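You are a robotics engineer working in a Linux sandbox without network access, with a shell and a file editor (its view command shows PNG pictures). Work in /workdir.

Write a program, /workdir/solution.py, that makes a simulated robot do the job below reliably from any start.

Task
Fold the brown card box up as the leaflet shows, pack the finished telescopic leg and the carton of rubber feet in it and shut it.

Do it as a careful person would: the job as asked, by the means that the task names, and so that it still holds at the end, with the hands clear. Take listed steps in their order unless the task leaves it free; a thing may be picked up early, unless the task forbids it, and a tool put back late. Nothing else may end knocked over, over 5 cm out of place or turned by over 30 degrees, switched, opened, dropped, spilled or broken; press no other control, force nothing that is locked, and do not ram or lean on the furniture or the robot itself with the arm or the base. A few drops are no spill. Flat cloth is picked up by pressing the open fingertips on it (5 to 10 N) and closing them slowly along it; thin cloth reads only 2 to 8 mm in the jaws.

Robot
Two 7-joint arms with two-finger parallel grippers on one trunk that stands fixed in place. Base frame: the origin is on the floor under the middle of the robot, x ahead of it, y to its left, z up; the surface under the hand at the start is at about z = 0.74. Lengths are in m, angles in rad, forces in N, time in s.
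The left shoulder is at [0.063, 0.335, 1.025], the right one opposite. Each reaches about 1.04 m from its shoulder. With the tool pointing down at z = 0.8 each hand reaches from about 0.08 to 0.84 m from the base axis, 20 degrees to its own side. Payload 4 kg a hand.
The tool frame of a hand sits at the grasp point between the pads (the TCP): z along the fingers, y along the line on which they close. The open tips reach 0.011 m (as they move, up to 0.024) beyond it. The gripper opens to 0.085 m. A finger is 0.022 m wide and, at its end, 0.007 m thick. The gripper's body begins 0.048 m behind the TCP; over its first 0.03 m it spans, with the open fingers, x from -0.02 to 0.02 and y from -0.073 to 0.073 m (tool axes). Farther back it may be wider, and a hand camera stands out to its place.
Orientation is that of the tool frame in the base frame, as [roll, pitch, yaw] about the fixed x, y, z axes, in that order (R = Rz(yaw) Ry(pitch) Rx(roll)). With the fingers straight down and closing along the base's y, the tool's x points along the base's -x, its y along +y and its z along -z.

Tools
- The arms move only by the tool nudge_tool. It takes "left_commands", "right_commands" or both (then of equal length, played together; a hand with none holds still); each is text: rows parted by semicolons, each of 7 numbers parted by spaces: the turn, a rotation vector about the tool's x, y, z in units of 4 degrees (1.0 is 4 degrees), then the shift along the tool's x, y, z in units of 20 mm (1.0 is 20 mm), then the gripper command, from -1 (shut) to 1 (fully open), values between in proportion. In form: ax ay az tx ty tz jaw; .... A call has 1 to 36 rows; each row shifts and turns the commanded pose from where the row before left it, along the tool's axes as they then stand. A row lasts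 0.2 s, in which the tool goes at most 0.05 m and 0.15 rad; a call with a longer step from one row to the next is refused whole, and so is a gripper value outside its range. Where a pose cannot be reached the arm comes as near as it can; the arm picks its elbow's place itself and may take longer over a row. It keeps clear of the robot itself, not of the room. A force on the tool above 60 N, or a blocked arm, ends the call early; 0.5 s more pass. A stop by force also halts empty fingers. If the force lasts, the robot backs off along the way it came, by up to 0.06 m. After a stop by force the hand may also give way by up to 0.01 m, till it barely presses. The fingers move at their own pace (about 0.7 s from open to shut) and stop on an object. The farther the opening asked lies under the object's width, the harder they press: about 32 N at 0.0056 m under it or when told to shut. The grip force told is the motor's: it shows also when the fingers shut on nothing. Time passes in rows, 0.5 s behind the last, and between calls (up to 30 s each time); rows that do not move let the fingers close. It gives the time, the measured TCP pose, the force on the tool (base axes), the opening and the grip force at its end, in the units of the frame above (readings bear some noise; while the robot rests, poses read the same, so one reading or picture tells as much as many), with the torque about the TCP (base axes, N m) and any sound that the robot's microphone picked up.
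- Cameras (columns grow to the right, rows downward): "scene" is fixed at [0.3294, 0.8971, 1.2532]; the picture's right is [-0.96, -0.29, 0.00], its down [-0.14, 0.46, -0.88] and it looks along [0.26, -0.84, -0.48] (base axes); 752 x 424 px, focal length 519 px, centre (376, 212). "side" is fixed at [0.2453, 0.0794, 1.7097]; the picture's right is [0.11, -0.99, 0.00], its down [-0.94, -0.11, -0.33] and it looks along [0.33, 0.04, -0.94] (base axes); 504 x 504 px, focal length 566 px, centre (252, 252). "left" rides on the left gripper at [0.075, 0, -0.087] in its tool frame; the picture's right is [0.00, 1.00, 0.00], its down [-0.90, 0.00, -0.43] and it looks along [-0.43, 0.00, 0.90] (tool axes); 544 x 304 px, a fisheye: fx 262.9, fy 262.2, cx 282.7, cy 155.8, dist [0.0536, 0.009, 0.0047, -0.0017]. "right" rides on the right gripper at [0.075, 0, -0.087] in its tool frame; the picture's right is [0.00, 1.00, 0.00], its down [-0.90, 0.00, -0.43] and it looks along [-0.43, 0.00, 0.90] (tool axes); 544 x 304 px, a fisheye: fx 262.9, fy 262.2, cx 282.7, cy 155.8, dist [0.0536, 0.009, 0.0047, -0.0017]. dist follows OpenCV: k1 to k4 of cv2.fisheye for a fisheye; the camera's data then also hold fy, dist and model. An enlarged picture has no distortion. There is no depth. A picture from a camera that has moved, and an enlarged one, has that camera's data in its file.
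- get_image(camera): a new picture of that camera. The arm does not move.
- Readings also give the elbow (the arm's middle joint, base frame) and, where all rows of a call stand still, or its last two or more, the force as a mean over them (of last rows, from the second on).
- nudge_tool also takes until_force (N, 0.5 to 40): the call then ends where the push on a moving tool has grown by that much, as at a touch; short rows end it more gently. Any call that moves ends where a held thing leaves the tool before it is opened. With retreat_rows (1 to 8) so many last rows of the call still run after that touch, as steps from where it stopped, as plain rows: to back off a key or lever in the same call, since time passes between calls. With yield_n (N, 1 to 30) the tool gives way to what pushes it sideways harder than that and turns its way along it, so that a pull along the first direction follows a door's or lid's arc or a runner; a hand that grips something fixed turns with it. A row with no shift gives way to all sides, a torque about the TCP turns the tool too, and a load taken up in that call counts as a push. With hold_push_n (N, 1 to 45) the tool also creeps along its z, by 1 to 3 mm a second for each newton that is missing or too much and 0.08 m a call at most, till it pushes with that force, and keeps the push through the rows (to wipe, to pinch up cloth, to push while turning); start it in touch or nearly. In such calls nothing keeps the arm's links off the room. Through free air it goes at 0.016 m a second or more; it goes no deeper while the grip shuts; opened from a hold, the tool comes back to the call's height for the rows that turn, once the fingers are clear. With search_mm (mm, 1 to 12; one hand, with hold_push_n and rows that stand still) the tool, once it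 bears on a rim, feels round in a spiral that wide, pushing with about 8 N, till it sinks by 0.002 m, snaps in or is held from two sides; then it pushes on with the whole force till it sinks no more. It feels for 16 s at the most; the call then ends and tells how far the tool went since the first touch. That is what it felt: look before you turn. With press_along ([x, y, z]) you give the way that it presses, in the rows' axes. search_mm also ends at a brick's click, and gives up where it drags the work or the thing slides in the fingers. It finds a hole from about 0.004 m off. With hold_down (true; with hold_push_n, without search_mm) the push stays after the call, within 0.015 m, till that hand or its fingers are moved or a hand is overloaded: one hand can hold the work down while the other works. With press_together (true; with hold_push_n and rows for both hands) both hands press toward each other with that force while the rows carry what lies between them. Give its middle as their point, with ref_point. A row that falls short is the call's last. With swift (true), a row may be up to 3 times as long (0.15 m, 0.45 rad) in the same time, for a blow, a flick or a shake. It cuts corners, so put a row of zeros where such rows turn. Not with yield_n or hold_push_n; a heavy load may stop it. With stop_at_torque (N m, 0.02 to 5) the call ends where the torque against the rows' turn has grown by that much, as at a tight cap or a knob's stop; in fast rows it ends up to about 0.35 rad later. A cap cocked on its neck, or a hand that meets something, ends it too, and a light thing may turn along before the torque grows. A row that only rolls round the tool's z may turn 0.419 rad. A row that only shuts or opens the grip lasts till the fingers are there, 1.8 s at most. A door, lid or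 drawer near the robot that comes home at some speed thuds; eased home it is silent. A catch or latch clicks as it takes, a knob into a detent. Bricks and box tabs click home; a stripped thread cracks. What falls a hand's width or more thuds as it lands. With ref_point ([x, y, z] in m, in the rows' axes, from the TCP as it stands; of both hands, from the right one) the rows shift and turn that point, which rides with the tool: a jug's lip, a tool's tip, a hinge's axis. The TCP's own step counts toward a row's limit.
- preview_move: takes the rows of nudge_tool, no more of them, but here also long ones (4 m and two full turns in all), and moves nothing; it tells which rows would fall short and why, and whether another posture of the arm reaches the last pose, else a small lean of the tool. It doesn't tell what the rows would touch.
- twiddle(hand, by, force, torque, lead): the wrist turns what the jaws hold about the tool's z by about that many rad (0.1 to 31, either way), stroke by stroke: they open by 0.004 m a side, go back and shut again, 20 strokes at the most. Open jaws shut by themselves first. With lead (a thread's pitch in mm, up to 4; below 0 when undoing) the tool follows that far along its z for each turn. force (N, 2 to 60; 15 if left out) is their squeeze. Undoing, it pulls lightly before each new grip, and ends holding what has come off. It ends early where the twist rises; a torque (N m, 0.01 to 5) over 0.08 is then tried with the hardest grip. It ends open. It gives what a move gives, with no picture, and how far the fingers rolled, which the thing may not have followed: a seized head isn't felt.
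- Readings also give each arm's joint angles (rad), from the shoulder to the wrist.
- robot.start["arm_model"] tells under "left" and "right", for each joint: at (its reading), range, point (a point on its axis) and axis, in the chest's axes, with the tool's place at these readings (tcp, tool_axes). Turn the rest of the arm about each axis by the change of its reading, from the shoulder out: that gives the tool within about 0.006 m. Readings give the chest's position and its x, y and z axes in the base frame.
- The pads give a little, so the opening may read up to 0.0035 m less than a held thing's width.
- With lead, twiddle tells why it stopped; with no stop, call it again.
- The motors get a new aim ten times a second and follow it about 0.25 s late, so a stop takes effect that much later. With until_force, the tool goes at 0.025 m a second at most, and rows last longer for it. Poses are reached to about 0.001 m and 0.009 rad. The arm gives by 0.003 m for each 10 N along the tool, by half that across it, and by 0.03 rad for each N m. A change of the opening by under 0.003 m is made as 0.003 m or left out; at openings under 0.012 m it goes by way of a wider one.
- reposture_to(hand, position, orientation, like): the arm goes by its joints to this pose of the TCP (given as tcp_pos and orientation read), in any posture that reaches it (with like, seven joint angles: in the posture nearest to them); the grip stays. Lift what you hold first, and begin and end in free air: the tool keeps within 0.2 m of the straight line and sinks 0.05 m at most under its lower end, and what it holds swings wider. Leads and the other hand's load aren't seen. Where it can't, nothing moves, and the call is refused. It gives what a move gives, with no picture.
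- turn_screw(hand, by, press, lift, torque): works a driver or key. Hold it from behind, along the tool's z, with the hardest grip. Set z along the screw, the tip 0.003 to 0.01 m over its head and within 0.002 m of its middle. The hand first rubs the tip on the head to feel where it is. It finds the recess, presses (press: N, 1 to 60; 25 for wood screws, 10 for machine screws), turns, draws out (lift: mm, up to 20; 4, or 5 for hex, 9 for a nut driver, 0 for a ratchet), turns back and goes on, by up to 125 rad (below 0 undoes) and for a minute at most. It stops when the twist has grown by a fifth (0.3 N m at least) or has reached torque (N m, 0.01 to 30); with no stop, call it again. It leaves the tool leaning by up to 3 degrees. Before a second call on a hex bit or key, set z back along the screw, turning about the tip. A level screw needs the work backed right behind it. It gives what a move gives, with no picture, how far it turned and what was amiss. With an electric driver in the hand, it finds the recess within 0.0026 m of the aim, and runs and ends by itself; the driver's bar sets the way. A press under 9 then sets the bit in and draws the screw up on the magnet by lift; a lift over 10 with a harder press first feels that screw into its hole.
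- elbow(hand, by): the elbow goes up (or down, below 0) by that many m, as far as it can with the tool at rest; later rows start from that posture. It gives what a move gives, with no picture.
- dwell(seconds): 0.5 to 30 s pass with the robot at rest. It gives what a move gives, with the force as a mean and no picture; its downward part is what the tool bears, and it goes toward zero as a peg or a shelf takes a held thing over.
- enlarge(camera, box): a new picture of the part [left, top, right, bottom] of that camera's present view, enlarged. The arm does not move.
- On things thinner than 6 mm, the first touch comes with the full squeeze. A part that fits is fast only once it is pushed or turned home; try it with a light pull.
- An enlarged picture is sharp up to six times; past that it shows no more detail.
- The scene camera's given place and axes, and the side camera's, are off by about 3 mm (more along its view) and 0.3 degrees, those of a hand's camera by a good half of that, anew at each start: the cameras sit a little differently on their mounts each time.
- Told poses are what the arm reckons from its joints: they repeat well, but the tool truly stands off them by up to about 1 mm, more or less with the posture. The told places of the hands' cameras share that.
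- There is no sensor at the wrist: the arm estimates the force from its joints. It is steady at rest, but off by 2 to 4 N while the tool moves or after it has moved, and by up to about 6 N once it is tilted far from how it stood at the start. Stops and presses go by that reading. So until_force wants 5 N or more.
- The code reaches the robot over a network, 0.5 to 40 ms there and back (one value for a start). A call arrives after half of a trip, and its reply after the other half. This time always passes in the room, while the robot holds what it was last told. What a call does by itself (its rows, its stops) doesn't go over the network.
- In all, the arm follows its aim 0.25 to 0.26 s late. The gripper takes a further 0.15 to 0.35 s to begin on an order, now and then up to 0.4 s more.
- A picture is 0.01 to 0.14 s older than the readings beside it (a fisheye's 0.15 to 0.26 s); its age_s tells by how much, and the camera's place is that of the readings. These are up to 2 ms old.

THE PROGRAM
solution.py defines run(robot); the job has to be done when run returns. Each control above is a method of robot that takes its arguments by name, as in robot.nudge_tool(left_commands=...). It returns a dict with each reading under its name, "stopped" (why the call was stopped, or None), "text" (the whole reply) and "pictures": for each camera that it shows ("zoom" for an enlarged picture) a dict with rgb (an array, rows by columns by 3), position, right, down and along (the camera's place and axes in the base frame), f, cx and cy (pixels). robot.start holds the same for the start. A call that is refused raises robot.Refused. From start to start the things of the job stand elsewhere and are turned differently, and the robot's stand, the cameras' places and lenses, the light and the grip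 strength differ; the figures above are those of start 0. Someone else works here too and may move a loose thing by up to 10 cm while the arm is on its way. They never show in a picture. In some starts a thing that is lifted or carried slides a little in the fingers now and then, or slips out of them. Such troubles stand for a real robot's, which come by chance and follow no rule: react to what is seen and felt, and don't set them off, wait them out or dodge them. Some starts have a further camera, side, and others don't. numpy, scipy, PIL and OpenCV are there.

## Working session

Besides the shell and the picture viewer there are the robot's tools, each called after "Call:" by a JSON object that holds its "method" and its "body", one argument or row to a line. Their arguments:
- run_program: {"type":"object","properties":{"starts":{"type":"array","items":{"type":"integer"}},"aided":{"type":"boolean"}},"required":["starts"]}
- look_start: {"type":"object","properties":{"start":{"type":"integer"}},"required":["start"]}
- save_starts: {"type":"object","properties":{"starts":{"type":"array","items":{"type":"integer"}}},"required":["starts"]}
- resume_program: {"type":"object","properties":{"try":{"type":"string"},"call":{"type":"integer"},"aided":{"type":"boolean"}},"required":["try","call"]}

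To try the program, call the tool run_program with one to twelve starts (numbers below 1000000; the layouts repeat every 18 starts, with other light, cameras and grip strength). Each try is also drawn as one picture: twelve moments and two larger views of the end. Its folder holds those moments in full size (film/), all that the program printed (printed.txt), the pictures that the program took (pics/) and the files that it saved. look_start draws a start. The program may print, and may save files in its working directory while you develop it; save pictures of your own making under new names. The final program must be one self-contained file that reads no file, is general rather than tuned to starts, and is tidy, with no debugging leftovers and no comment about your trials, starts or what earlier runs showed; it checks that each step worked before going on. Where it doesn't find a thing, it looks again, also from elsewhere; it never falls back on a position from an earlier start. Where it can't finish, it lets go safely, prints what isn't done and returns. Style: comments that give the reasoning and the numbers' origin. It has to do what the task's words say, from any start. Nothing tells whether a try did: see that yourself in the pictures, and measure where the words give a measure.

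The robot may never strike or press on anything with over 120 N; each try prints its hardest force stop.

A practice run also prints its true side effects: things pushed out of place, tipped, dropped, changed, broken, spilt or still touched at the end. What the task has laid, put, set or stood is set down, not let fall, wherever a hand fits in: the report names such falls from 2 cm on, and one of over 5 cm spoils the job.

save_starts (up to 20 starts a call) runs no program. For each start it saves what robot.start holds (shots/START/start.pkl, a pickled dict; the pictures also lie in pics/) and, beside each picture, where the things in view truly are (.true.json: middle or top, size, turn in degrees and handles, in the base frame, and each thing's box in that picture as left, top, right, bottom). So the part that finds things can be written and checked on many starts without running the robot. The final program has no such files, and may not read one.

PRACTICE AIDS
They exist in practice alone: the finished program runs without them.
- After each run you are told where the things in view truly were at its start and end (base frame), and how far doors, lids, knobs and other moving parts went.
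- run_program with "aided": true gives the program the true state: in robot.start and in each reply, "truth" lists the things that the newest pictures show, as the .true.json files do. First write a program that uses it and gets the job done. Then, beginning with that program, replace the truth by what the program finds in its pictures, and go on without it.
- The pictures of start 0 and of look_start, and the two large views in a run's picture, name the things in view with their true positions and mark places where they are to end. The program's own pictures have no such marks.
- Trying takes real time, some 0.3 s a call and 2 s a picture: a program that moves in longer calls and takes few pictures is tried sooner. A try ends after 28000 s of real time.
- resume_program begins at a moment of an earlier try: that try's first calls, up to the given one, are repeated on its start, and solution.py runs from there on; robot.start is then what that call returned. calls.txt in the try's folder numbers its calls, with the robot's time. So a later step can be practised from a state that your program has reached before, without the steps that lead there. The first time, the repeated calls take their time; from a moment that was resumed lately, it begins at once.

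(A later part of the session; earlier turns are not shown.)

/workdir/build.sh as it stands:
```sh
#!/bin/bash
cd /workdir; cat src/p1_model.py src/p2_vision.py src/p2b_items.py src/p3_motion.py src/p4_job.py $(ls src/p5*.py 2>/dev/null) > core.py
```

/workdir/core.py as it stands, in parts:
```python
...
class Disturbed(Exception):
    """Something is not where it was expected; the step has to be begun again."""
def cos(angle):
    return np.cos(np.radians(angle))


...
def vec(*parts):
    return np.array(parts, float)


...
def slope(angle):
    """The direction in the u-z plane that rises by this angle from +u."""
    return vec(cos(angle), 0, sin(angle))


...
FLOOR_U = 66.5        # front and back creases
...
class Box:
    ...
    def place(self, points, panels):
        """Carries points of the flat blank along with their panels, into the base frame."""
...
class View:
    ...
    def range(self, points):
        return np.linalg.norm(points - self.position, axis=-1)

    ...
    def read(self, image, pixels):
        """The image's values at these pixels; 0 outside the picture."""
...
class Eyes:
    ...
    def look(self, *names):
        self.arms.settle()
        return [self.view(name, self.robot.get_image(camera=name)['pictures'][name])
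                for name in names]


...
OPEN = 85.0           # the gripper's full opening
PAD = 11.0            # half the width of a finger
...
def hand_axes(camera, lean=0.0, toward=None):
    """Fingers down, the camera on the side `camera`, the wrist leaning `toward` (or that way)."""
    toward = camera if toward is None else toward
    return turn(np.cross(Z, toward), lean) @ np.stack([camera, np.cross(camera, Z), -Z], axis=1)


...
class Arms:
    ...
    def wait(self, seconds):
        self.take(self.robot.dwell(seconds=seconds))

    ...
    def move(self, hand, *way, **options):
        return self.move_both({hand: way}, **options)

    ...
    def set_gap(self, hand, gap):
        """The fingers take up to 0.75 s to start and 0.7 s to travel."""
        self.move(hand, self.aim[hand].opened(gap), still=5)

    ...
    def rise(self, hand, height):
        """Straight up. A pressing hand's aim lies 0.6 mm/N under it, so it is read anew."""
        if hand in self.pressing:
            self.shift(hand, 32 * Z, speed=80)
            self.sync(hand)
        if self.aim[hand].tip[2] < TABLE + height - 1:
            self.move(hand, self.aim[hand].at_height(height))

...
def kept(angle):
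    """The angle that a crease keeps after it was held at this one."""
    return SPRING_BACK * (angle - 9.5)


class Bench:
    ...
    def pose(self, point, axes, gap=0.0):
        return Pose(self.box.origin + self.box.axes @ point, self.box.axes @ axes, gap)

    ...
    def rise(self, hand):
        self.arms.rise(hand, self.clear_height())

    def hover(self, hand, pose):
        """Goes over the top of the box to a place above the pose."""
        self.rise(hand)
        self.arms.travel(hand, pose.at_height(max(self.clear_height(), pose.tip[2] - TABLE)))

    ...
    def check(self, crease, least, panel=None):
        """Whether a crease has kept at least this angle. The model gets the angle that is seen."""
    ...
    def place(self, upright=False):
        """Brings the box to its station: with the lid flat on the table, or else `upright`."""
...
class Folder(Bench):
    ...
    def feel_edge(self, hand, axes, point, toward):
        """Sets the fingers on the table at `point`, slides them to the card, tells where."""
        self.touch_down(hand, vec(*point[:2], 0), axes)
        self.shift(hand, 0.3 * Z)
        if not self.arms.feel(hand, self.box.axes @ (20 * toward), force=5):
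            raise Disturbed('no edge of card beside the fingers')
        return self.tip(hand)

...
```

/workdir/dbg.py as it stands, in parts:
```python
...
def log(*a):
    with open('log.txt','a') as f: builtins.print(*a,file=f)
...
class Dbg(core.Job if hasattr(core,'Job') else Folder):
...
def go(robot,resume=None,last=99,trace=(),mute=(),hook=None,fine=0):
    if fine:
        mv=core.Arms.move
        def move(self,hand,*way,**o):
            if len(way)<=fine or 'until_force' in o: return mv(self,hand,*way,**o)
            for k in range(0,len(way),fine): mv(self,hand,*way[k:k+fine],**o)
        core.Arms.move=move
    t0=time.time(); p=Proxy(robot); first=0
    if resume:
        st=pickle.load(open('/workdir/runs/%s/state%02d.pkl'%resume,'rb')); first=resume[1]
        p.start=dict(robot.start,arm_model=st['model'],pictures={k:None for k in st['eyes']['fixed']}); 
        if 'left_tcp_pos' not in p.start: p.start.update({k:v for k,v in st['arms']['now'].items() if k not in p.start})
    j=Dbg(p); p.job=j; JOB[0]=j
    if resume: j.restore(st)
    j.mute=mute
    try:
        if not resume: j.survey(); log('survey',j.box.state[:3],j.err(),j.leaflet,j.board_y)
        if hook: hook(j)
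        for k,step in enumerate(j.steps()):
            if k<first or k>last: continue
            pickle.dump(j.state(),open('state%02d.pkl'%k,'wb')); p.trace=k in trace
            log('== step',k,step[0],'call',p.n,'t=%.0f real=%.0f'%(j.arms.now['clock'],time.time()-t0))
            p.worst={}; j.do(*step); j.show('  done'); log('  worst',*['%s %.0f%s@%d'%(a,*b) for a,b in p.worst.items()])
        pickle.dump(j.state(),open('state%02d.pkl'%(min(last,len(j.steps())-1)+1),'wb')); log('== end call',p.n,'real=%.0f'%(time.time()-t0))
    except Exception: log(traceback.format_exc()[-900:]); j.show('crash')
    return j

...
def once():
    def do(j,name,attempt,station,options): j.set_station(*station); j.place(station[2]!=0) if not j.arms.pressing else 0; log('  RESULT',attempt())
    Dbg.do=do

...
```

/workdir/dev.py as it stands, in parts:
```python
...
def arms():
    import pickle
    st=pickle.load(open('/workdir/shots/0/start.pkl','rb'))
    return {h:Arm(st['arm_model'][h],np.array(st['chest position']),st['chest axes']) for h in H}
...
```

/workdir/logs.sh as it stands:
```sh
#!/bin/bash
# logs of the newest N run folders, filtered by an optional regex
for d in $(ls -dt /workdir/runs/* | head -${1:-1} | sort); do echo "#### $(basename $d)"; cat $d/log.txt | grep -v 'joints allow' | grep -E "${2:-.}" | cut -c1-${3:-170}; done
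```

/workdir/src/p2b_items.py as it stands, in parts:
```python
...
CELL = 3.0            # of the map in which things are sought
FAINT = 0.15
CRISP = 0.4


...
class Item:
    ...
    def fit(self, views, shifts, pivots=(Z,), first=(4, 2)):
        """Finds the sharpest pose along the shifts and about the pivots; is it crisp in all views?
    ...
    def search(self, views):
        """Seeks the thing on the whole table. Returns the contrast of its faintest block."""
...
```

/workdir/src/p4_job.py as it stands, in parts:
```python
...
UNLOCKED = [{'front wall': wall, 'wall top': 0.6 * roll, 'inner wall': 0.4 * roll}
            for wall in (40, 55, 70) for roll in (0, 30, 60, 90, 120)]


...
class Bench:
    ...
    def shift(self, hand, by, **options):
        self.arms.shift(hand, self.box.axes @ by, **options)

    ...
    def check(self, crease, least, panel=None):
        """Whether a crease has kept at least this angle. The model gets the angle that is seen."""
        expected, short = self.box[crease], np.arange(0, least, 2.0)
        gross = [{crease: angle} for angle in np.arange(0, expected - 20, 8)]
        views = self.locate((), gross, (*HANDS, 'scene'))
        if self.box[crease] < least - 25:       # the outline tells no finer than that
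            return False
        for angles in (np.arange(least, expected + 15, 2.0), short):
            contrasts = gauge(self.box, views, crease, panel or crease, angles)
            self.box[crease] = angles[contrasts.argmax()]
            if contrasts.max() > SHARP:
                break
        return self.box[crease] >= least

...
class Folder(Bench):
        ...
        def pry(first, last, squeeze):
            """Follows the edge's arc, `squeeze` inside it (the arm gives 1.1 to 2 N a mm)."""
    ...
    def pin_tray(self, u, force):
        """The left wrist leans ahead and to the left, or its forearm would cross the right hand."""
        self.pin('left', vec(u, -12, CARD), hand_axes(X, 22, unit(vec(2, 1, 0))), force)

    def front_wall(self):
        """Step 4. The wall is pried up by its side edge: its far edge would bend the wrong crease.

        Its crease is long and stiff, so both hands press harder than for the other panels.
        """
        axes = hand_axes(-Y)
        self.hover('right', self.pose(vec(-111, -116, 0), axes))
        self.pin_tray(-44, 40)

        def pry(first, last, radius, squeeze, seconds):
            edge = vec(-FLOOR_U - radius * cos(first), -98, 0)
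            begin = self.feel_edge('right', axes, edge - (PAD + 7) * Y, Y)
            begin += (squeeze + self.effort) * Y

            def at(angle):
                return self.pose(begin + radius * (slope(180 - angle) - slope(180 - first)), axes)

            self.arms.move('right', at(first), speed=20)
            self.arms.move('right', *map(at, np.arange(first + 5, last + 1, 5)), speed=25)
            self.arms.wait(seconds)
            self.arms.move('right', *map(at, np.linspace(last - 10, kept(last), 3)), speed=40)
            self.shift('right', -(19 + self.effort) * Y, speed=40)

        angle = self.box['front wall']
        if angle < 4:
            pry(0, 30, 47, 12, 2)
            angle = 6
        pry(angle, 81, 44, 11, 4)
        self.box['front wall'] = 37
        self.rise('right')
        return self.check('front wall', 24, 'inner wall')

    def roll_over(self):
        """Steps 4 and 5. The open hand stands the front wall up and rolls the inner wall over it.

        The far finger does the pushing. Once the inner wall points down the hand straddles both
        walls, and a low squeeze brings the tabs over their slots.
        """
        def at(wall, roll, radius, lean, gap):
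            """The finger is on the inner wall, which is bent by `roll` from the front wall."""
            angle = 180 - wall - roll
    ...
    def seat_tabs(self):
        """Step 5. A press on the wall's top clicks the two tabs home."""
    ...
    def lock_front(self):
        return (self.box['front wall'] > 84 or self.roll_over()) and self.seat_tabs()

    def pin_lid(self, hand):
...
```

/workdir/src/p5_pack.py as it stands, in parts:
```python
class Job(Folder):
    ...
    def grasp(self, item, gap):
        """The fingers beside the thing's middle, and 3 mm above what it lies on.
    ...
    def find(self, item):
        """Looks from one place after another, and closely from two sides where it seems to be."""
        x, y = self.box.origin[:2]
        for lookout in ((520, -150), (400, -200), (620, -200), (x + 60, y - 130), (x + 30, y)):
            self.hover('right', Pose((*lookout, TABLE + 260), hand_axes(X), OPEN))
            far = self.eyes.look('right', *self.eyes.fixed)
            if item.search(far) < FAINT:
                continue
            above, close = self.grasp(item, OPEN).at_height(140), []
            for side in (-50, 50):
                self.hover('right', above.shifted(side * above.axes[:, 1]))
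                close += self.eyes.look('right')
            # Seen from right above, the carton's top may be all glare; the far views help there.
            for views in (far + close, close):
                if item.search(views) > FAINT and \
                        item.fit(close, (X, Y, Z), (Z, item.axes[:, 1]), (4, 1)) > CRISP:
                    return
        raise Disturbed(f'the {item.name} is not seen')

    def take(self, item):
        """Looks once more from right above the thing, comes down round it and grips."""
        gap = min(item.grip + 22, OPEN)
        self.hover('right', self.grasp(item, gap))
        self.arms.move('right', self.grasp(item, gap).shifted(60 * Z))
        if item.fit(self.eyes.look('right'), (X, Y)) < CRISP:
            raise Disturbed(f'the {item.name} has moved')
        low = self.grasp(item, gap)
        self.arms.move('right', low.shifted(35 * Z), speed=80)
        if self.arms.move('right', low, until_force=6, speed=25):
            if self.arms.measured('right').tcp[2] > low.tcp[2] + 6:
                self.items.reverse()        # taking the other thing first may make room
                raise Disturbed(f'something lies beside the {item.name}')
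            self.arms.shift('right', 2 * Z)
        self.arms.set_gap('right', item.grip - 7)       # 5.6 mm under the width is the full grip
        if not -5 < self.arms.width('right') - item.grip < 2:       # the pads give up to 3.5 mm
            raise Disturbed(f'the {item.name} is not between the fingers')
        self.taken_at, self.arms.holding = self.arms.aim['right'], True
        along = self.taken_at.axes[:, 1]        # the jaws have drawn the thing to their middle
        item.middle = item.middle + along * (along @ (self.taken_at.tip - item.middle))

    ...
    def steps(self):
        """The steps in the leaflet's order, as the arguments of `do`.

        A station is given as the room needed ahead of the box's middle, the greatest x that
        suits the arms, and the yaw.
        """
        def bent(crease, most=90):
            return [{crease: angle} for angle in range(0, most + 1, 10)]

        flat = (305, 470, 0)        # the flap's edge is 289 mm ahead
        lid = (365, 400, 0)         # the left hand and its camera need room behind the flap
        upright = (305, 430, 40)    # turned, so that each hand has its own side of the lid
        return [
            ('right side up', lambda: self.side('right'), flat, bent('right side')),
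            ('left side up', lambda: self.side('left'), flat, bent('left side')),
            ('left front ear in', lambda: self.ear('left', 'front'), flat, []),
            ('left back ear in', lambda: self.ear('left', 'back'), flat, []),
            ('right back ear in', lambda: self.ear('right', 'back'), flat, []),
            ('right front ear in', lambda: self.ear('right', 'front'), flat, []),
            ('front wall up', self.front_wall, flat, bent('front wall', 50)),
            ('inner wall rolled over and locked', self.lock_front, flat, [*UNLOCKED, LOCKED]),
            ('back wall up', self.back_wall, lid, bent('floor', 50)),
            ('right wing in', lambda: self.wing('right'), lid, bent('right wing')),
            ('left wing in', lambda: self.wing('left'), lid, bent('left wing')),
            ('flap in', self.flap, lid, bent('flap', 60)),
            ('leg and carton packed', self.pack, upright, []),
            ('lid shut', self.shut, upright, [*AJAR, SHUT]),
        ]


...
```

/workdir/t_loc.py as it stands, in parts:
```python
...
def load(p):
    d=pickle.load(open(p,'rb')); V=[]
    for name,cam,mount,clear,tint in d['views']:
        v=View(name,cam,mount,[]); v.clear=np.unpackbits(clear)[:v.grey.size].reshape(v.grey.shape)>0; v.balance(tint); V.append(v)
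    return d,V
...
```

```bash
cd /workdir; python - <<'E'
p='src/p4_job.py'; s=open(p).read()
s=s.replace("self.pin_tray(-44, 40)","self.pin_tray(-44, 45)")
s=s.replace("pry(0, 30, 47, 12, 2)","pry(0, 30, 47, 17, 2)").replace("pry(angle, 81, 44, 11, 4)","pry(angle, 81, 44, 14, 4)")
s=s.replace("self.shift('right', -(19 + self.effort) * Y, speed=40)","self.shift('right', -(squeeze + self.effort + 8) * Y, speed=40)")
s=s.replace("        if self.box[crease] < least - 25:       # the outline tells no finer than that\n","        if self.box[crease] < max(least - 25, 10):      # the outline tells no finer than that\n")
open(p,'w').write(s)
E
./build.sh
```

```text
(no output)
```

Call:
{"method": "resume_program", "body": {
  "try": "062_start21",
  "call": 172,
  "aided": true
}}

```text
start 21: the program ran to its end; ended at 376 s after 48 calls; force stops 0; side effects: spares box is still touched; picture: runs/064_start21/film.png
truly, at the start (base frame, m): brown card box middle [0.427, 0.155, 0.741], turned -84.0 degrees; finished telescopic leg middle [0.339, -0.197, 0.76], turned 91.0 degrees; brown card box inside top [0.429, 0.155, 0.743], turned -84.0 degrees; carton of rubber feet middle [0.401, -0.2, 0.76], turned 91.0 degrees; brown card box left back ear middle [0.506, 0.287, 0.741], turned to 0.0 degrees (shut 90.0, open 0.0); brown card box back wall middle [0.52, 0.164, 0.741], turned to -0.0 degrees (shut 90.0, open 0.0); brown card box left side middle [0.414, 0.277, 0.741], turned to 0.0 degrees (shut 90.0, open 0.0); brown card box left lid wing middle [0.599, 0.285, 0.741], turned to 0.0 degrees (shut 90.0, open 0.0); order board middle [0.371, -0.19, 0.752], turned 1.0 degrees; brown card box lid middle [0.607, 0.173, 0.741],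 turned to -0.0 degrees (shut 90.0, open 0.0); brown card box left front ear middle [0.322, 0.267, 0.741], turned to -0.0 degrees (shut 90.0, open 0.0); brown card box front wall middle [0.334, 0.145, 0.741], turned to -0.0 degrees (shut 90.0, open 0.0); brown card box right back ear middle [0.532, 0.042, 0.741], turned to 0.0 degrees (shut 90.0, open 0.0); brown card box lid flap middle [0.69, 0.182, 0.741], turned to 0.0 degrees (shut 90.0, open 0.0); brown card box right side middle [0.44, 0.032, 0.741], turned to 0.0 degrees (shut 90.0, open 0.0); brown card box wall top middle [0.305, 0.142, 0.741], turned to -0.0 degrees (shut 90.0, open 0.0)
truly, at the end (base frame, m): brown card box middle [0.472, 0.19, 0.741], turned -92.0 degrees; finished telescopic leg middle [0.339, -0.197, 0.76], turned 91.0 degrees; brown card box inside top [0.473, 0.189, 0.743], turned -92.0 degrees; carton of rubber feet middle [0.401, -0.2, 0.76], turned 91.0 degrees; brown card box front wall middle [0.384, 0.192, 0.758], turned to 38.2 degrees (shut 90.0, open 0.0); brown card box right front ear middle [0.405, 0.123, 0.77], turned to 88.0 degrees (shut 90.0, open 0.0); brown card box wall top middle [0.361, 0.193, 0.776], turned to 0.9 degrees (shut 90.0, open 0.0); brown card box left front ear middle [0.409, 0.261, 0.77], turned to 86.4 degrees (shut 90.0, open 0.0); brown card box right side middle [0.468, 0.091, 0.768], turned to 86.4 degrees (shut 90.0, open 0.0); brown card box inner wall middle [0.338, 0.194, 0.795], turned to 0.3 degrees (shut 90.0, open 0.0); brown card box left side middle [0.475, 0.288, 0.768], turned to 86.5 degrees (shut 90.0, open 0.0); brown card box right back ear middle [0.533, 0.119, 0.77], turned to 88.8 degrees (shut 90.0, open 0.0); brown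 card box left back ear middle [0.538, 0.256, 0.77], turned to 87.3 degrees (shut 90.0, open 0.0); brown card box back wall middle [0.565, 0.187, 0.741], turned to 0.1 degrees (shut 90.0, open 0.0); brown card box lid middle [0.653, 0.184, 0.742], turned to -0.1 degrees (shut 90.0, open 0.0); brown card box right lid wing middle [0.652, 0.072, 0.742], turned to 0.0 degrees (shut 90.0, open 0.0)
truly, parts that move: brown card box left back ear turns from 90 (shut) to 0 (open) degrees: 0 at the start, 0 to 87.5 on the way, 87.3 at the end; brown card box back wall turns from 90 (shut) to 0 (open) degrees: -0 at the start, -0 to 0.1 on the way, 0.1 at the end; brown card box left side turns from 90 (shut) to 0 (open) degrees: 0 at the start, 0 to 86.8 on the way, 86.5 at the end; brown card box left lid wing turns from 90 (shut) to 0 (open) degrees: 0 at the start, 0 to 0.1 on the way, 0.1 at the end; brown card box lid turns from 90 (shut) to 0 (open) degrees: -0 at the start, -0.1 to -0 on the way, -0.1 at the end; brown card box left front ear turns from 90 (shut) to 0 (open) degrees: -0 at the start, -0 to 87.6 on the way, 86.4 at the end; brown card box front wall turns from 90 (shut) to 0 (open) degrees: -0 at the start, -0 to 72.9 on the way, 38.2 at the end; brown card box right back ear turns from 90 (shut) to 0 (open) degrees: 0 at the start, 0 to 88.9 on the way, 88.8 at the end
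```

```bash
cd /workdir; ./logs.sh 1 . 130 | tail -34
```

```text
  . 187 R(-113 -116 0)F(1 1 1)w0G32 g171 box -1 0 1 0 
  . 188 R(-113 -109 0)F(3 -2 0)w0G32 g165 box -1 0 1 0 
  . 189 R(-113 -105 0)F(-3 -19 6)w0G32 g162 box 2 1 1 0 
  . 190 R(-113 -104 4)F(-0 -15 -3)w0G32 g161 box 2 1 1 0 fw=4
  . 191 R(-112 -104 11)F(-1 -15 -3)w0G32 g160 box 2 1 1 0 fw=13
  . 192 R(-109 -104 18)F(-4 -16 -5)w0G32 g159 box 2 1 1 0 fw=22
  . 194 R(-111 -104 11)F(-1 -15 1)w0G32 g160 box 3 1 1 0 fw=12
  . 195 R(-111 -103 9)F(0 -15 1)w0G32 g161 box 3 2 1 0 fw=9
  . 196 R(-112 -116 12)F(1 2 0)w0G32 g173 box 3 2 1 0 fw=8
  . 197 R(-112 -117 90)F(1 1 -1)w0G32 g195 box 3 1 1 0 fw=8
  . 198 R(-110 -116 90)F(1 -1 0)w0G32 g193 box 3 1 1 0 fw=8
  . 199 R(-111 -116 7)F(1 -1 2)w0G32 g172 box 3 1 1 0 fw=8
  . 200 R(-110 -116 0)F(1 2 3)w0G33 g171 box 3 1 1 0 fw=8
  . 201 R(-110 -116 1)F(1 2 2)w0G32 g171 box 3 1 1 0 fw=8
  . 202 R(-111 -107 0)F(2 -0 1)w0G32 g165 box 3 1 1 0 fw=8
  . 203 R(-111 -104 0)F(0 -17 7)w0G32 g160 box 3 1 1 0 fw=7
  . 204 R(-110 -104 3)F(-2 -14 -2)w0G32 g159 box 3 1 1 0 fw=11
  . 205 R(-108 -104 9)F(-2 -12 -3)w0G32 g159 box 3 1 1 0 fw=19
  . 206 R(-106 -104 15)F(-4 -13 -5)w0G32 g157 box 3 1 1 0 fw=27
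  . 207 R(-102 -104 21)F(-5 -12 -3)w0G32 g155 box 3 1 1 0 fw=36
  . 208 R(-95 -105 27)F(-6 -15 -0)w0G32 g152 box 3 1 1 0 fw=47
  . 209 R(-89 -105 32)F(-7 -15 1)w0G31 g148 box 3 1 1 0 fw=57
  . 210 R(-81 -105 35)F(-6 -15 2)w0G32 g145 box 3 1 1 0 fw=68
  . 211 R(-77 -105 36)F(-6 -16 3)w0G32 g144 box 3 1 1 0 fw=73
  . 213 R(-89 -104 30)F(2 -14 -0)w0G31 g150 box 4 2 1 0 fw=52
  . 214 R(-95 -104 24)F(3 -14 0)w0G32 g152 box 4 2 1 0 fw=39
  . 215 R(-98 -114 27)F(1 2 0)w0G32 g166 box 4 2 1 0 fw=38
  . 216 R(-98 -115 104)F(1 0 -0)w0G32 g191 box 4 2 1 0 fw=38
  loc 220 [472.6 189.2  -2. ] err [ 1.  -0.4  0.1] hits 210 0.98 x1 fw 37/38
  CHECK front wall True got 36 true 38 from 13: 5 5 7 12 12 18 26 31 31 19 9 5 6
  RESULT True
  done 220 R(-97 -121 104)F(1 0 -0)w0G32 g190 box -1 1 1 0 fw=38
  worst gap 143@212 joint 31lj4@173 elbowy -94@216 j6 29@173
== end call 220 real=46
```

```bash
cd /workdir; cat > solution.py <<'E'
import sys; sys.path.insert(0,'/workdir')
import dbg
from core import *
def front_wall(self):
    axes = hand_axes(-Y); R=78
    self.hover('right', self.pose(vec(-FLOOR_U-R, -111, 0), axes))
    self.pin_tray(-44, 45)
    def pry(first, last, radius, squeeze, seconds):
        edge = vec(-FLOOR_U - radius * cos(first), -93, 0)
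        begin = self.feel_edge('right', axes, edge - (PAD + 7) * Y, Y)
        begin += (squeeze + self.effort) * Y
        def at(angle):
            return self.pose(begin + radius * (slope(180 - angle) - slope(180 - first)), axes)
        self.arms.move('right', at(first), speed=20)
        self.arms.move('right', *map(at, np.arange(first + 5, last + 1, 5)), speed=25)
        self.arms.wait(seconds)
        self.arms.move('right', *map(at, np.linspace(last - 10, kept(last), 3)), speed=40)
        self.shift('right', -(squeeze + self.effort + 8) * Y, speed=40)
    pry(0, 30, R, 8, 2)
    pry(6, 81, R, 8, 4)
    self.box['front wall'] = 37
    self.rise('right')
    return self.check('front wall', 24, 'inner wall')
dbg.Dbg.front_wall=front_wall
def run(robot):
    dbg.once(); dbg.go(robot,resume=('062_start21',6),last=6,mute=('ear','side','wing','left'),trace=(6,),fine=2)
E
```

```text
(no output)
```

Call:
{"method": "resume_program", "body": {
  "try": "062_start21",
  "call": 172,
  "aided": true
}}

```text
start 21: the program ran to its end; ended at 380 s after 48 calls; force stops 0; side effects: spares box is still touched; picture: runs/065_start21/film.png
truly, at the start (base frame, m): brown card box middle [0.427, 0.155, 0.741], turned -84.0 degrees; finished telescopic leg middle [0.339, -0.197, 0.76], turned 91.0 degrees; brown card box inside top [0.429, 0.155, 0.743], turned -84.0 degrees; carton of rubber feet middle [0.401, -0.2, 0.76], turned 91.0 degrees; brown card box left back ear middle [0.506, 0.287, 0.741], turned to 0.0 degrees (shut 90.0, open 0.0); brown card box back wall middle [0.52, 0.164, 0.741], turned to -0.0 degrees (shut 90.0, open 0.0); brown card box left side middle [0.414, 0.277, 0.741], turned to 0.0 degrees (shut 90.0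, open 0.0); brown card box left lid wing middle [0.599, 0.285, 0.741], turned to 0.0 degrees (shut 90.0, open 0.0); order board middle [0.371, -0.19, 0.752], turned 1.0 degrees; brown card box lid middle [0.607, 0.173, 0.741], turned to -0.0 degrees (shut 90.0, open 0.0); brown card box left front ear middle [0.322, 0.267, 0.741], turned to -0.0 degrees (shut 90.0, open 0.0); brown card box front wall middle [0.334, 0.145, 0.741], turned to -0.0 degrees (shut 90.0, open 0.0); brown card box right back ear middle [0.532, 0.042, 0.741], turned to 0.0 degrees (shut 90.0, open 0.0); brown card box lid flap middle [0.69, 0.182, 0.741], turned to 0.0 degrees (shut 90.0, open 0.0); brown card box right side middle [0.44, 0.032, 0.741], turned to 0.0 degrees (shut 90.0, open 0.0); brown card box wall top middle [0.305, 0.142, 0.741], turned to -0.0 degrees (shut 90.0, open 0.0)
truly, at the end (base frame, m): brown card box middle [0.469, 0.189, 0.741], turned -90.0 degrees; finished telescopic leg middle [0.339, -0.197, 0.76], turned 91.0 degrees; brown card box inside top [0.471, 0.189, 0.743], turned -90.0 degrees; carton of rubber feet middle [0.401, -0.2, 0.76], turned 91.0 degrees; brown card box front wall middle [0.382, 0.189, 0.758], turned to 38.7 degrees (shut 90.0, open 0.0); brown card box right front ear middle [0.405, 0.12, 0.77], turned to 88.1 degrees (shut 90.0, open 0.0); brown card box wall top middle [0.359, 0.189, 0.777], turned to 1.0 degrees (shut 90.0, open 0.0); brown card box left front ear middle [0.405, 0.258, 0.77], turned to 86.4 degrees (shut 90.0, open 0.0); brown card box right side middle [0.469, 0.091, 0.768], turned to 86.4 degrees (shut 90.0, open 0.0); brown card box inner wall middle [0.336, 0.189, 0.796], turned to 1.0 degrees (shut 90.0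, open 0.0); brown card box left side middle [0.47, 0.287, 0.768], turned to 86.5 degrees (shut 90.0, open 0.0); brown card box right back ear middle [0.533, 0.119, 0.77], turned to 88.9 degrees (shut 90.0, open 0.0); brown card box left back ear middle [0.534, 0.257, 0.77], turned to 87.4 degrees (shut 90.0, open 0.0); brown card box back wall middle [0.563, 0.188, 0.741], turned to 0.1 degrees (shut 90.0, open 0.0); brown card box lid middle [0.651, 0.188, 0.742], turned to -0.1 degrees (shut 90.0, open 0.0); brown card box right lid wing middle [0.653, 0.076, 0.742], turned to 0.0 degrees (shut 90.0, open 0.0)
truly, parts that move: brown card box left back ear turns from 90 (shut) to 0 (open) degrees: 0 at the start, 0 to 87.5 on the way, 87.4 at the end; brown card box back wall turns from 90 (shut) to 0 (open) degrees: -0 at the start, -0 to 0.1 on the way, 0.1 at the end; brown card box left side turns from 90 (shut) to 0 (open) degrees: 0 at the start, 0 to 86.8 on the way, 86.5 at the end; brown card box left lid wing turns from 90 (shut) to 0 (open) degrees: 0 at the start, 0 to 0.1 on the way, 0.1 at the end; brown card box lid turns from 90 (shut) to 0 (open) degrees: -0 at the start, -0.1 to -0 on the way, -0.1 at the end; brown card box left front ear turns from 90 (shut) to 0 (open) degrees: -0 at the start, -0 to 89 on the way, 86.4 at the end; brown card box front wall turns from 90 (shut) to 0 (open) degrees: -0 at the start, -0 to 84.8 on the way, 38.7 at the end; brown card box right back ear turns from 90 (shut) to 0 (open) degrees: 0 at the start, 0 to 88.9 on the way, 88.9 at the end
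```

```bash
cd /workdir; ./logs.sh 1 . 130 | tail -33
```

```text
  . 188 R(-145 -103 1)F(1 1 0)w0G32 g184 box -1 1 1 0 
  . 189 R(-145 -103 0)F(-1 -13 5)w0G32 g184 box 0 1 1 0 
  . 190 R(-144 -103 11)F(1 -8 -1)w0G32 g184 box 0 1 1 0 fw=8
  . 191 R(-141 -103 24)F(-0 -10 -0)w0G32 g183 box 0 1 1 0 fw=17 wt=2
  . 192 R(-136 -103 36)F(-1 -10 -2)w0G32 g180 box 0 1 1 0 fw=26 wt=3
  . 194 R(-142 -102 21)F(1 -8 -0)w0G32 g182 box 0 2 1 0 fw=13 iw=3 wt=3
  . 195 R(-142 -102 17)F(1 -9 2)w0G32 g183 box 0 2 1 0 fw=10 iw=3 wt=3
  . 196 R(-143 -112 18)F(1 1 -0)w0G33 g191 box 0 2 1 0 fw=11 iw=1 wt=1
  . 197 R(-143 -111 90)F(1 -0 0)w0G32 g211 box 0 2 1 0 fw=11 iw=1 wt=1
  . 198 R(-144 -111 90)F(1 1 0)w0G32 g211 box 0 1 1 0 fw=11 iw=1 wt=1
  . 199 R(-144 -111 6)F(2 1 2)w0G32 g191 box 0 1 1 0 fw=11 iw=1 wt=1
  . 200 R(-143 -111 0)F(2 0 2)w0G33 g191 box 0 1 1 0 fw=11 iw=1 wt=1
  . 201 R(-143 -111 1)F(2 0 2)w0G32 g190 box 0 1 1 0 fw=11 iw=1 wt=1
  . 202 R(-143 -103 0)F(-1 -1 1)w0G32 g184 box 0 1 1 0 fw=10 iw=1 wt=1
  . 203 R(-144 -103 0)F(0 -11 4)w0G32 g183 box 1 1 1 0 fw=10 wt=1
  . 204 R(-141 -102 11)F(0 -11 -2)w0G32 g182 box 1 1 1 0 fw=18
  . 205 R(-136 -102 23)F(1 -10 -3)w0G32 g179 box 1 1 1 0 fw=27 wt=2
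  . 206 R(-130 -102 35)F(-0 -9 -3)w0G32 g177 box 1 1 1 0 fw=36 wt=2
  . 207 R(-121 -102 45)F(-2 -10 -3)w0G32 g172 box 1 1 1 0 fw=46 wt=2
  . 208 R(-111 -102 54)F(-1 -10 -1)w0G32 g168 box 1 1 1 0 fw=56 wt=2
  . 209 R(-100 -102 60)F(-2 -11 -2)w0G32 g164 box 1 1 1 0 fw=67 iw=-3
  . 210 R(-88 -102 64)F(-5 -11 -2)w0G31 g157 box 1 2 1 0 fw=79 iw=-9 wt=-6
  . 211 R(-82 -102 65)F(-5 -10 -4)w0G32 g154 box 1 2 1 0 fw=85 iw=-12 wt=-9
  . 213 R(-106 -102 56)F(4 -10 -3)w0G32 g166 box 1 2 1 0 fw=53 iw=2 wt=2
  . 214 R(-119 -102 45)F(3 -9 -1)w0G32 g172 box 1 2 1 0 fw=39 iw=1
  . 215 R(-121 -110 48)F(3 2 1)w0G33 g182 box 1 2 1 0 fw=39
  . 216 R(-121 -111 105)F(1 1 -0)w0G32 g203 box 1 2 1 0 fw=39
  loc 220 [470.5 188.1  -0.4] err [ 1.1 -0.5 -0.1] hits 189 0.98 x1 fw 38/39
  CHECK front wall True got 36 true 39 from 13: 3 3 4 3 3 3 6 24 28 23 6 3 3
  RESULT True
  done 220 R(-123 -113 104)F(1 1 -0)w0G31 g202 box -2 1 1 0 fw=39
  worst gap 154@211 joint 31lj4@173 elbowy -96@216 j6 29@173
== end call 220 real=43
```

```bash
cd /workdir; python - <<'E'
p='src/p4_job.py'; s=open(p).read()
a=s.index("    def front_wall(self):"); b=s.index("    def roll_over(self):")
s=s[:a]+'''    def front_wall(self):
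        """Step 4. The wall is pried up from the side: a push on its end bends the wrong creases.

        Its crease resists with 0.3 N m. The finger takes the inner wall's edge, 78 mm out, where
        4 N of friction are enough and the two creases between bear too little to give.
        """
        axes, radius, squeeze = hand_axes(-Y), 78, 11 + self.effort / 2
        self.hover('right', self.pose(vec(-FLOOR_U - radius, -111, 0), axes))
        self.pin_tray(-44, 45)

        def pry(first, last, seconds):
            edge = vec(-FLOOR_U - radius * cos(first), -93, 0)
            begin = self.feel_edge('right', axes, edge - (PAD + 7) * Y, Y) + squeeze * Y

            def at(angle):
                return self.pose(begin + radius * (slope(180 - angle) - slope(180 - first)), axes)

            self.arms.move('right', at(first), speed=20)
            self.arms.move('right', *map(at, np.linspace(first, last, 12)[1:]), speed=25)
            self.arms.wait(seconds)
            self.arms.move('right', *map(at, np.linspace(last - 10, kept(last), 3)), speed=40)
            self.shift('right', -(squeeze + 8) * Y, speed=40)

        if self.box['front wall'] < 4:
            pry(0, 30, 2)
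            self.box['front wall'] = 6
        pry(min(self.box['front wall'], 12), 76, 4)
        self.box['front wall'] = 37
        self.rise('right')
        return self.check('front wall', 24, 'inner wall')

'''+s[b:]
s=s.replace('''        return (self.box['front wall'] > 84 or self.roll_over()) and self.seat_tabs()
''','''        """Steps 4 and 5, from wherever the front wall has got to."""
        return ((self.box['front wall'] >= 24 or self.front_wall())
                and (self.box['front wall'] > 84 or self.roll_over()) and self.seat_tabs())
''')
s=s.replace('''            for wall in (40, 55, 70) for roll in (0, 30, 60, 90, 120)]
''','''            for wall in (0, 12, 26, 40, 55, 70) for roll in range(0, 121 if wall > 30 else 1, 30)]
''')
open(p,'w').write(s)
p='src/p5_pack.py'; s=open(p).read()
s=s.replace('''            ('front wall up', self.front_wall, flat, bent('front wall', 50)),
            ('inner wall rolled over and locked', self.lock_front''','''            ('front wall up and locked', self.lock_front''')
open(p,'w').write(s)
E
./build.sh
for s in 23 27; do sed -n '/== step 12/,/== step 13/p' runs/062_start$s/log.txt | grep -E 'carton|PRINT' | cut -c1-150; done; echo; grep -h 'carton fit' runs/06[12]*/log.txt | awk '{printf "%s ",$4} END{print ""}'; grep -h 'leg fit' runs/06[12]*/log.txt | awk '{printf "%s ",$4} END{print ""}'
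```

```text
== step 12 leg and carton packed call 384 t=668 real=525
   carton search 444 52 true [ 397. -133.  760.  181.    0.] err [ 2. -2. -2. -1.  0.]
   carton search 450 52 true [ 397. -133.  760.  181.    0.] err [ 2.  1. -2. -1.  0.]
   carton fit 450 58 true [ 397. -133.  760.  181.    0.] err [0.5 1.  0.5 1.  2.5]
   carton fit 454 19 true [ 442. -108.  760.  178.    0.] err [-40.5 -23.5   0.5   5.5   2.5]
PRINT leg and carton packed: the carton has moved
   carton search 469 41 true [ 442. -108.  760.  178.    0.] err [ 2.  0. -2.  2.  0.]
   carton search 475 48 true [ 442. -108.  760.  178.    0.] err [ 2.  0. -2.  2.  0.]
   carton fit 475 58 true [ 442. -108.  760.  178.    0.] err [ 0.   1.5  0.  -0.   3.5]
   carton fit 479 48 true [ 442. -108.  760.  178.    0.] err [ 1.   1.5  0.  -0.5  3.5]
   carton fit 497 72 true [416. 184. 754. 130.   0.] err [0.6 0.2 0.5 0.1 0. ]
== step 12 leg and carton packed call 402 t=688 real=557
   carton search 461 67 true [ 342. -106.  760.  293.    0.] err [ 0.  1. -2.  1.  0.]
   carton search 467 51 true [ 342. -106.  760.  293.    0.] err [ 0.  1. -2.  1.  0.]
   carton fit 467 52 true [ 342. -106.  760.  293.    0.] err [-1.   0.   1.5 -0.5  2.5]
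   carton fit 471 29 true [285. -88. 760. 289.   0.] err [72.5 -5.5  1.5  3.5  2.5]
PRINT leg and carton packed: the carton has moved
   carton search 486 70 true [285. -88. 760. 289.   0.] err [ 0.  1. -2. -1.  0.]
   carton search 492 53 true [285. -88. 760. 289.   0.] err [ 0.  1. -2. -1.  0.]
   carton fit 492 55 true [285. -88. 760. 289.   0.] err [-0.5  0.5  3.  -0.   0.5]
   carton fit 496 54 true [285. -88. 760. 289.   0.] err [-0.5  0.5  3.  -0.   0.5]
   carton fit 514 76 true [398. 203. 754. 310.   0.] err [-0.9 -0.9  0.5 -0.3  0. ]

62 56 75 49 52 71 63 60 74 55 53 73 58 55 72 61 57 75 57 60 75 58 52 75 58 19 58 48 72 51 49 73 52 29 55 54 76 56 44 75 
60 59 41 67 59 57 56 55 35 60 57 55 50 52 55 56 54 55 47 47 30 53 51 52 49 45 53 55 54 54 53 51 28 32 56 55 53 51 44 55 55 54 58 55 52 53 60 61 48 45 28 54 51 55 59 59 56 66 58 56 56 56 32 58 60 62 57 54 34 54 57 61 
```

```bash
cd /workdir; python - <<'E'
p='src/p5_pack.py'; s=open(p).read()
s=s.replace('''        for lookout in ((520, -150), (400, -200), (620, -200), (x + 60, y - 130), (x + 30, y)):
''','''        lookouts = ((520, -150), (x + 60, y - 130), (400, -200), (620, -200), (x + 30, y))
        # Poor light blunts the edges, so a little less is asked from each further place.
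        for lookout, least in zip(lookouts, np.linspace(CRISP, BLUNT, len(lookouts))):
''')
s=s.replace('''                if item.search(views) > FAINT and \\
                        item.fit(close, (X, Y, Z), (Z, item.axes[:, 1]), (4, 1)) > CRISP:
                    return
''','''                if item.search(views) > FAINT:
                    across = self.grasp(item, OPEN).axes[:, 1]
                    if item.fit(close, (X, Y, Z), (Z, across), (4, 1)) > least:
                        return
''')
s=s.replace("        if item.fit(self.eyes.look('right'), (X, Y)) < CRISP:","        if item.fit(self.eyes.look('right'), (X, Y)) < BLUNT:")
open(p,'w').write(s)
p='src/p2b_items.py'; s=open(p).read()
s=s.replace('''FAINT = 0.15
CRISP = 0.4
''','''FAINT = 0.15          # in the log of the light; the wood's grain and shadows stay under this
CRISP = 0.4           # mean sharpness at which every edge is there: a step of 0.2 in the log
BLUNT = 0.33          # and under which the edges are not the thing's own
''')
open(p,'w').write(s)
E
./build.sh
sed -i "s/st=pickle.load(open('\/workdir\/runs\/%s\/state%02d.pkl'%resume,'rb')); first=resume\[1\]/st=pickle.load(open('\/workdir\/runs\/%s\/state%02d.pkl'%resume[:2],'rb')); first=resume[-1]/" dbg.py
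cat >> dbg.py <<'E'
def inject_drop(plan):
    """plan: list of (item name, index of bring within a stow, mode); each used once, in order"""
    br=Dbg.bring; st=Dbg.stow; k=[0]; plan=list(plan)
    def stow(j,item): k[0]=0; return st(j,item)
    def bring(j,item,place,height,yaw,**o):
        k[0]+=1
        if plan and plan[0][:2]==(item.name,k[0]):
            mode=plan.pop(0)[2]; log('INJECT',item.name,k[0],mode)
            if isinstance(mode,tuple):
                off=j.box.axes@np.array([*mode,0.]); r=br(j,item,place+off,height,yaw,**o); item.middle=item.middle-off; return r
            br(j,item,item.middle+(np.array(place)-item.middle)*mode,height if k[0]>1 else 30,yaw,**o)
            g=j.arms.aim['right'].gap; j.arms.holding=False; j.arms.set_gap('right',min(85,g+25)); j.arms.shift('right',25*Z); j.arms.set_gap('right',g); j.arms.holding=True
            raise Disturbed('injected slip')
        return br(j,item,place,height,yaw,**o)
    Dbg.bring=bring; Dbg.stow=stow
E
grep 'step 12' runs/062_start22/log.txt runs/062_start25/log.txt runs/062_start3/log.txt
cat > solution.py <<'E'
import sys; sys.path.insert(0,'/workdir')
import dbg
def run(robot):
    dbg.inject_drop([('leg',1,1),('leg',2,0.6),('leg',5,(0,18)),('carton',4,1)])
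    dbg.go(robot,resume=('062_start22',12,11),mute=('ear','side','wing','top','inner'))
E
```

```text
runs/062_start22/log.txt:== step 12 leg and carton packed call 400 t=680 real=550
runs/062_start25/log.txt:== step 12 leg and carton packed call 406 t=692 real=529
runs/062_start3/log.txt:== step 12 leg and carton packed call 383 t=660 real=516
```

Call:
{"method": "resume_program", "body": {
  "try": "062_start22",
  "call": 400,
  "aided": true
}}

```text
start 22: the program ran to its end; ended at 958 s after 218 calls; force stops 0; side effects: sp board is still touched; finished telescopic leg was let fall 4 cm into its place; picture: runs/066_start22/film.png
truly, at the start (base frame, m): brown card box middle [0.415, 0.147, 0.741], turned -67.0 degrees; finished telescopic leg middle [0.424, -0.157, 0.76], turned 75.0 degrees; brown card box inside top [0.417, 0.148, 0.743], turned -67.0 degrees; carton of rubber feet middle [0.483, -0.177, 0.76], turned 75.0 degrees; brown card box left back ear middle [0.452, 0.296, 0.741], turned to 0.0 degrees (shut 90.0, open 0.0); brown card box back wall middle [0.501, 0.183, 0.741], turned to -0.0 degrees (shut 90.0, open 0.0); brown card box left lid wing middle [0.541, 0.321, 0.741], turned to 0.0 degrees (shut 90.0, open 0.0); order board middle [0.457, -0.159, 0.752], turned -15.0 degrees; brown card box lid middle [0.582, 0.217, 0.741], turned to -0.0 degrees (shut 90.0, open 0.0); brown card box left side middle [0.367, 0.26, 0.741], turned to 0.0 degrees (shut 90.0, open 0.0); brown card box lid flap middle [0.659, 0.25, 0.741], turned to 0.0 degrees (shut 90.0, open 0.0); brown card box left front ear middle [0.282, 0.224, 0.741], turned to -0.0 degrees (shut 90.0, open 0.0); brown card box right back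 ear middle [0.548, 0.07, 0.741], turned to 0.0 degrees (shut 90.0, open 0.0); brown card box right front ear middle [0.378, -0.002, 0.741], turned to -0.0 degrees (shut 90.0, open 0.0); brown card box right lid wing middle [0.628, 0.116, 0.741], turned to 0.0 degrees (shut 90.0, open 0.0); brown card box front wall middle [0.329, 0.111, 0.741], turned to -0.0 degrees (shut 90.0, open 0.0)
truly, at the end (base frame, m): brown card box middle [0.408, 0.191, 0.741], turned -50.0 degrees; finished telescopic leg middle [0.416, -0.074, 0.756], turned 146.0 degrees; brown card box inside top [0.409, 0.192, 0.743], turned -50.0 degrees; carton of rubber feet middle [0.401, 0.184, 0.754], turned 130.0 degrees; order board middle [0.457, -0.159, 0.752], turned -15.0 degrees; brown card box left lid wing middle [0.464, 0.358, 0.827], turned to 88.3 degrees (shut 90.0, open 0.0); brown card box right side middle [0.47, 0.117, 0.768], turned to 89.9 degrees (shut 90.0, open 0.0); brown card box lid flap middle [0.568, 0.324, 0.868], turned to 54.3 degrees (shut 90.0, open 0.0); brown card box front wall middle [0.357, 0.148, 0.768], turned to 89.5 degrees (shut 90.0, open 0.0); brown card box wall top middle [0.359, 0.15, 0.795], turned to 84.8 degrees (shut 90.0, open 0.0); brown card box inner wall middle [0.362, 0.153, 0.769], turned to 94.4 degrees (shut 90.0, open 0.0); brown card box left back ear middle [0.415, 0.284, 0.768], turned to 87.1 degrees (shut 90.0, open 0.0); brown card box lid middle [0.53, 0.293, 0.81], turned to -0.6 degrees (shut 90.0, open 0.0); brown card box left side middle [0.346, 0.265, 0.768], turned to 90.1 degrees (shut 90.0, open 0.0); brown card box right back ear middle [0.501, 0.181, 0.768], turned to 86.2 degrees (shut 90.0, open 0.0); brown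 card box back wall middle [0.476, 0.247, 0.757], turned to 36.7 degrees (shut 90.0, open 0.0)
truly, parts that move: brown card box left back ear turns from 90 (shut) to 0 (open) degrees: 0 at the start, -42.6 to 150 on the way, 87.1 at the end; brown card box back wall turns from 90 (shut) to 0 (open) degrees: -0 at the start, -0.9 to 90.8 on the way, 36.7 at the end; brown card box left lid wing turns from 90 (shut) to 0 (open) degrees: 0 at the start, -0.1 to 150.9 on the way, 88.3 at the end; brown card box lid turns from 90 (shut) to 0 (open) degrees: -0 at the start, -0.6 to 0.7 on the way, -0.6 at the end; brown card box left side turns from 90 (shut) to 0 (open) degrees: 0 at the start, 0 to 150.4 on the way, 90.1 at the end; brown card box lid flap turns from 90 (shut) to 0 (open) degrees: 0 at the start, 0 to 95.3 on the way, 54.3 at the end; brown card box left front ear turns from 90 (shut) to 0 (open) degrees: -0 at the start, -42.7 to 148.5 on the way, 89.6 at the end; brown card box right back ear turns from 90 (shut) to 0 (open) degrees: 0 at the start, -27.9 to 149 on the way, 86.2 at the end
```

```bash
cd /workdir; ./logs.sh 1 . 150 | grep -v -E 'loc |worst|search'
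```

```text
#### 066_start22
== step 11 leg and carton packed call 400 t=680 real=0
   leg fit 432 57 true [ 424. -157.  760.  255.    0.] err [ 0.5  1.  -2.   0.   1.5]
   leg fit 436 55 true [ 424. -157.  760.  255.    0.] err [ 0.5  0.5 -2.   0.5  1.5]
INJECT leg 1 1
  inhand 440 fin [-1.3 -0.2 14.3] tilt 1 w 15.9
PRINT leg and carton packed: injected slip
   leg fit 464 56 true [ 425. -158.  760.  254.    0.] err [ 0.5  0.  -3.  -0.5  2. ]
   leg fit 468 53 true [ 425. -158.  760.  254.    0.] err [ 0.5  0.  -3.  -0.5  2. ]
INJECT leg 2 0.6
PRINT leg and carton packed: injected slip
   leg fit 497 52 true [416. -74. 756. 326.   5.] err [ 0.  -0.5 -1.   0.  -0. ]
   leg fit 501 57 true [416. -74. 756. 326.   5.] err [ 0.  -0.5 -1.  -0.5 -0. ]
PRINT leg and carton packed: something lies beside the leg
   carton fit 524 61 true [ 483. -177.  760.  255.    0.] err [ 1.5  0.  -0.5  0.   1.5]
   carton fit 528 52 true [ 483. -177.  760.  255.    0.] err [ 1.  -0.5 -0.5  0.   1.5]
  inhand 532 car [-0.1  0.6  7.3] tilt 1 w 63.2
   carton fit 546 74 true [401. 184. 754. 310.   0.] err [ 1.   1.   0.5 -0.2  0. ]
   leg fit 558 55 true [416. -74. 756. 326.   5.] err [ 0.  -0.5 -1.5 -0.5 -0. ]
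   leg fit 562 57 true [416. -74. 756. 326.   5.] err [-0.5 -0.5 -1.5 -0.5 -0. ]
PRINT leg and carton packed: something lies beside the leg
   leg fit 585 54 true [416. -74. 756. 326.   5.] err [ 0.  -0.5 -1.5 -0.5 -0. ]
   leg fit 589 57 true [416. -74. 756. 326.   5.] err [ 0.5 -0.5 -1.5 -0.5 -0. ]
PRINT leg and carton packed: something lies beside the leg
   leg fit 612 55 true [416. -74. 756. 326.   5.] err [ 0.5 -0.5 -1.  -0.5  0.5]
   leg fit 616 56 true [416. -74. 756. 326.   5.] err [ 0.  -0.5 -1.  -0.5  0.5]
PRINT leg and carton packed: something lies beside the leg
Traceback (most recent call last):
  File "/workdir/dbg.py", line 133, in go
  File "/workdir/core.py", line 1117, in do
    raise Failed('six attempts did not work')
core.Failed: six attempts did not work
crash 618 L(152 199 200)F(2 -1 -1)w0G28 R(-163 -209 26)F(-1 -1 0)w36G0  box 1 0 1 0 bw=37 fw=90 lf=54
```

```bash
cd /workdir; cat it.py | head -30; ls runs/066_start22/*.pkl | tail -8; ls runs/066_start22/pics | tail -6; python - <<'E'
import pickle,cv2,numpy as np
ims=[]
for f in ('it612f','it616f'):
    d=pickle.load(open(f'/workdir/runs/066_start22/{f}.pkl','rb'))
    ims+=[np.asarray(v[1]['rgb']) for v in d['views']]
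cv2.imwrite('/workdir/v1.png',np.hstack([ims[0],ims[-1]])[...,::-1])
E
```

```text
"""offline data for item vision"""
import pickle,glob,json,numpy as np,cv2
from core import *
from PIL import Image
np.set_printoptions(precision=1,suppress=True,linewidth=200)
def tdict(t):
    t=t.get('things',t) if isinstance(t,dict) else t
    return {k['name']:k for k in t}
def load041(n):
    L,t0,t1=pickle.load(open(f'/workdir/runs/041_start{n}/survey.pkl','rb'))
    V=[];tints={}
    for name,pic,sph in L:
        v=View(name,pic,np.zeros(6),sph); tints.setdefault(name,v.table_tint()); v.balance(tints[name]); V.append(v)
    T=tdict(t0); T.update(tdict(t1)); return V,T
def rect(v,c,z,span=110,res=0.6):
    xs=np.arange(c[0]+span,c[0]-span,-res); ys=np.arange(c[1]+span,c[1]-span,-res)
    P=table_grid(xs,ys); P[...,2]=z; q=v.project(P)
    return np.stack([v.read(np.asarray(v.camera['rgb'])[...,k],q) for k in range(3)],-1).astype(np.uint8)
def loadit(f):
    d=pickle.load(open(f,'rb')); V=[]
    for name,cam,mount,clear,tint in d['views']:
        v=View(name,cam,mount,[]); v.clear=np.unpackbits(clear)[:v.grey.size].reshape(v.grey.shape)>0; v.balance(tint); V.append(v)
    it=Item(d['name'],LEG if d['name']=='leg' else CARTON,0); it.middle,it.axes=d['before']; d['T']=(d['true'][:3],turn(Z,d['true'][3])); return d,V,it
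def drawit(v,it,states,S=1.0):
    im=cv2.resize(np.asarray(v.camera['rgb']).copy(),None,fx=S,fy=S,interpolation=cv2.INTER_CUBIC)
    k=cv2.resize((~v.clear).astype(np.uint8),im.shape[1::-1])>0; im[k]=im[k]*0.7+np.array([0,0,70])
    old=it.middle,it.axes
    for st,col in zip(states,((0,255,0),(255,0,0),(0,255,255))):
        it.middle,it.axes=st; P,A,F=it.edges@it.axes.T; P=P+it.middle; sh=((v.position-P)*F).sum(1)>0
        for a in v.project(P[sh]): cv2.circle(im,tuple(int(x) for x in ((a+.5)*S-.5)*8),9,col,-1,shift=3)
runs/066_start22/it612f.pkl
runs/066_start22/it612s.pkl
runs/066_start22/it616f.pkl
runs/066_start22/loc406.pkl
runs/066_start22/loc418.pkl
runs/066_start22/loc539.pkl
runs/066_start22/loc546.pkl
runs/066_start22/state11.pkl
655_right.json
655_right.png
658_right.json
658_right.png
662_right.json
662_right.png
```

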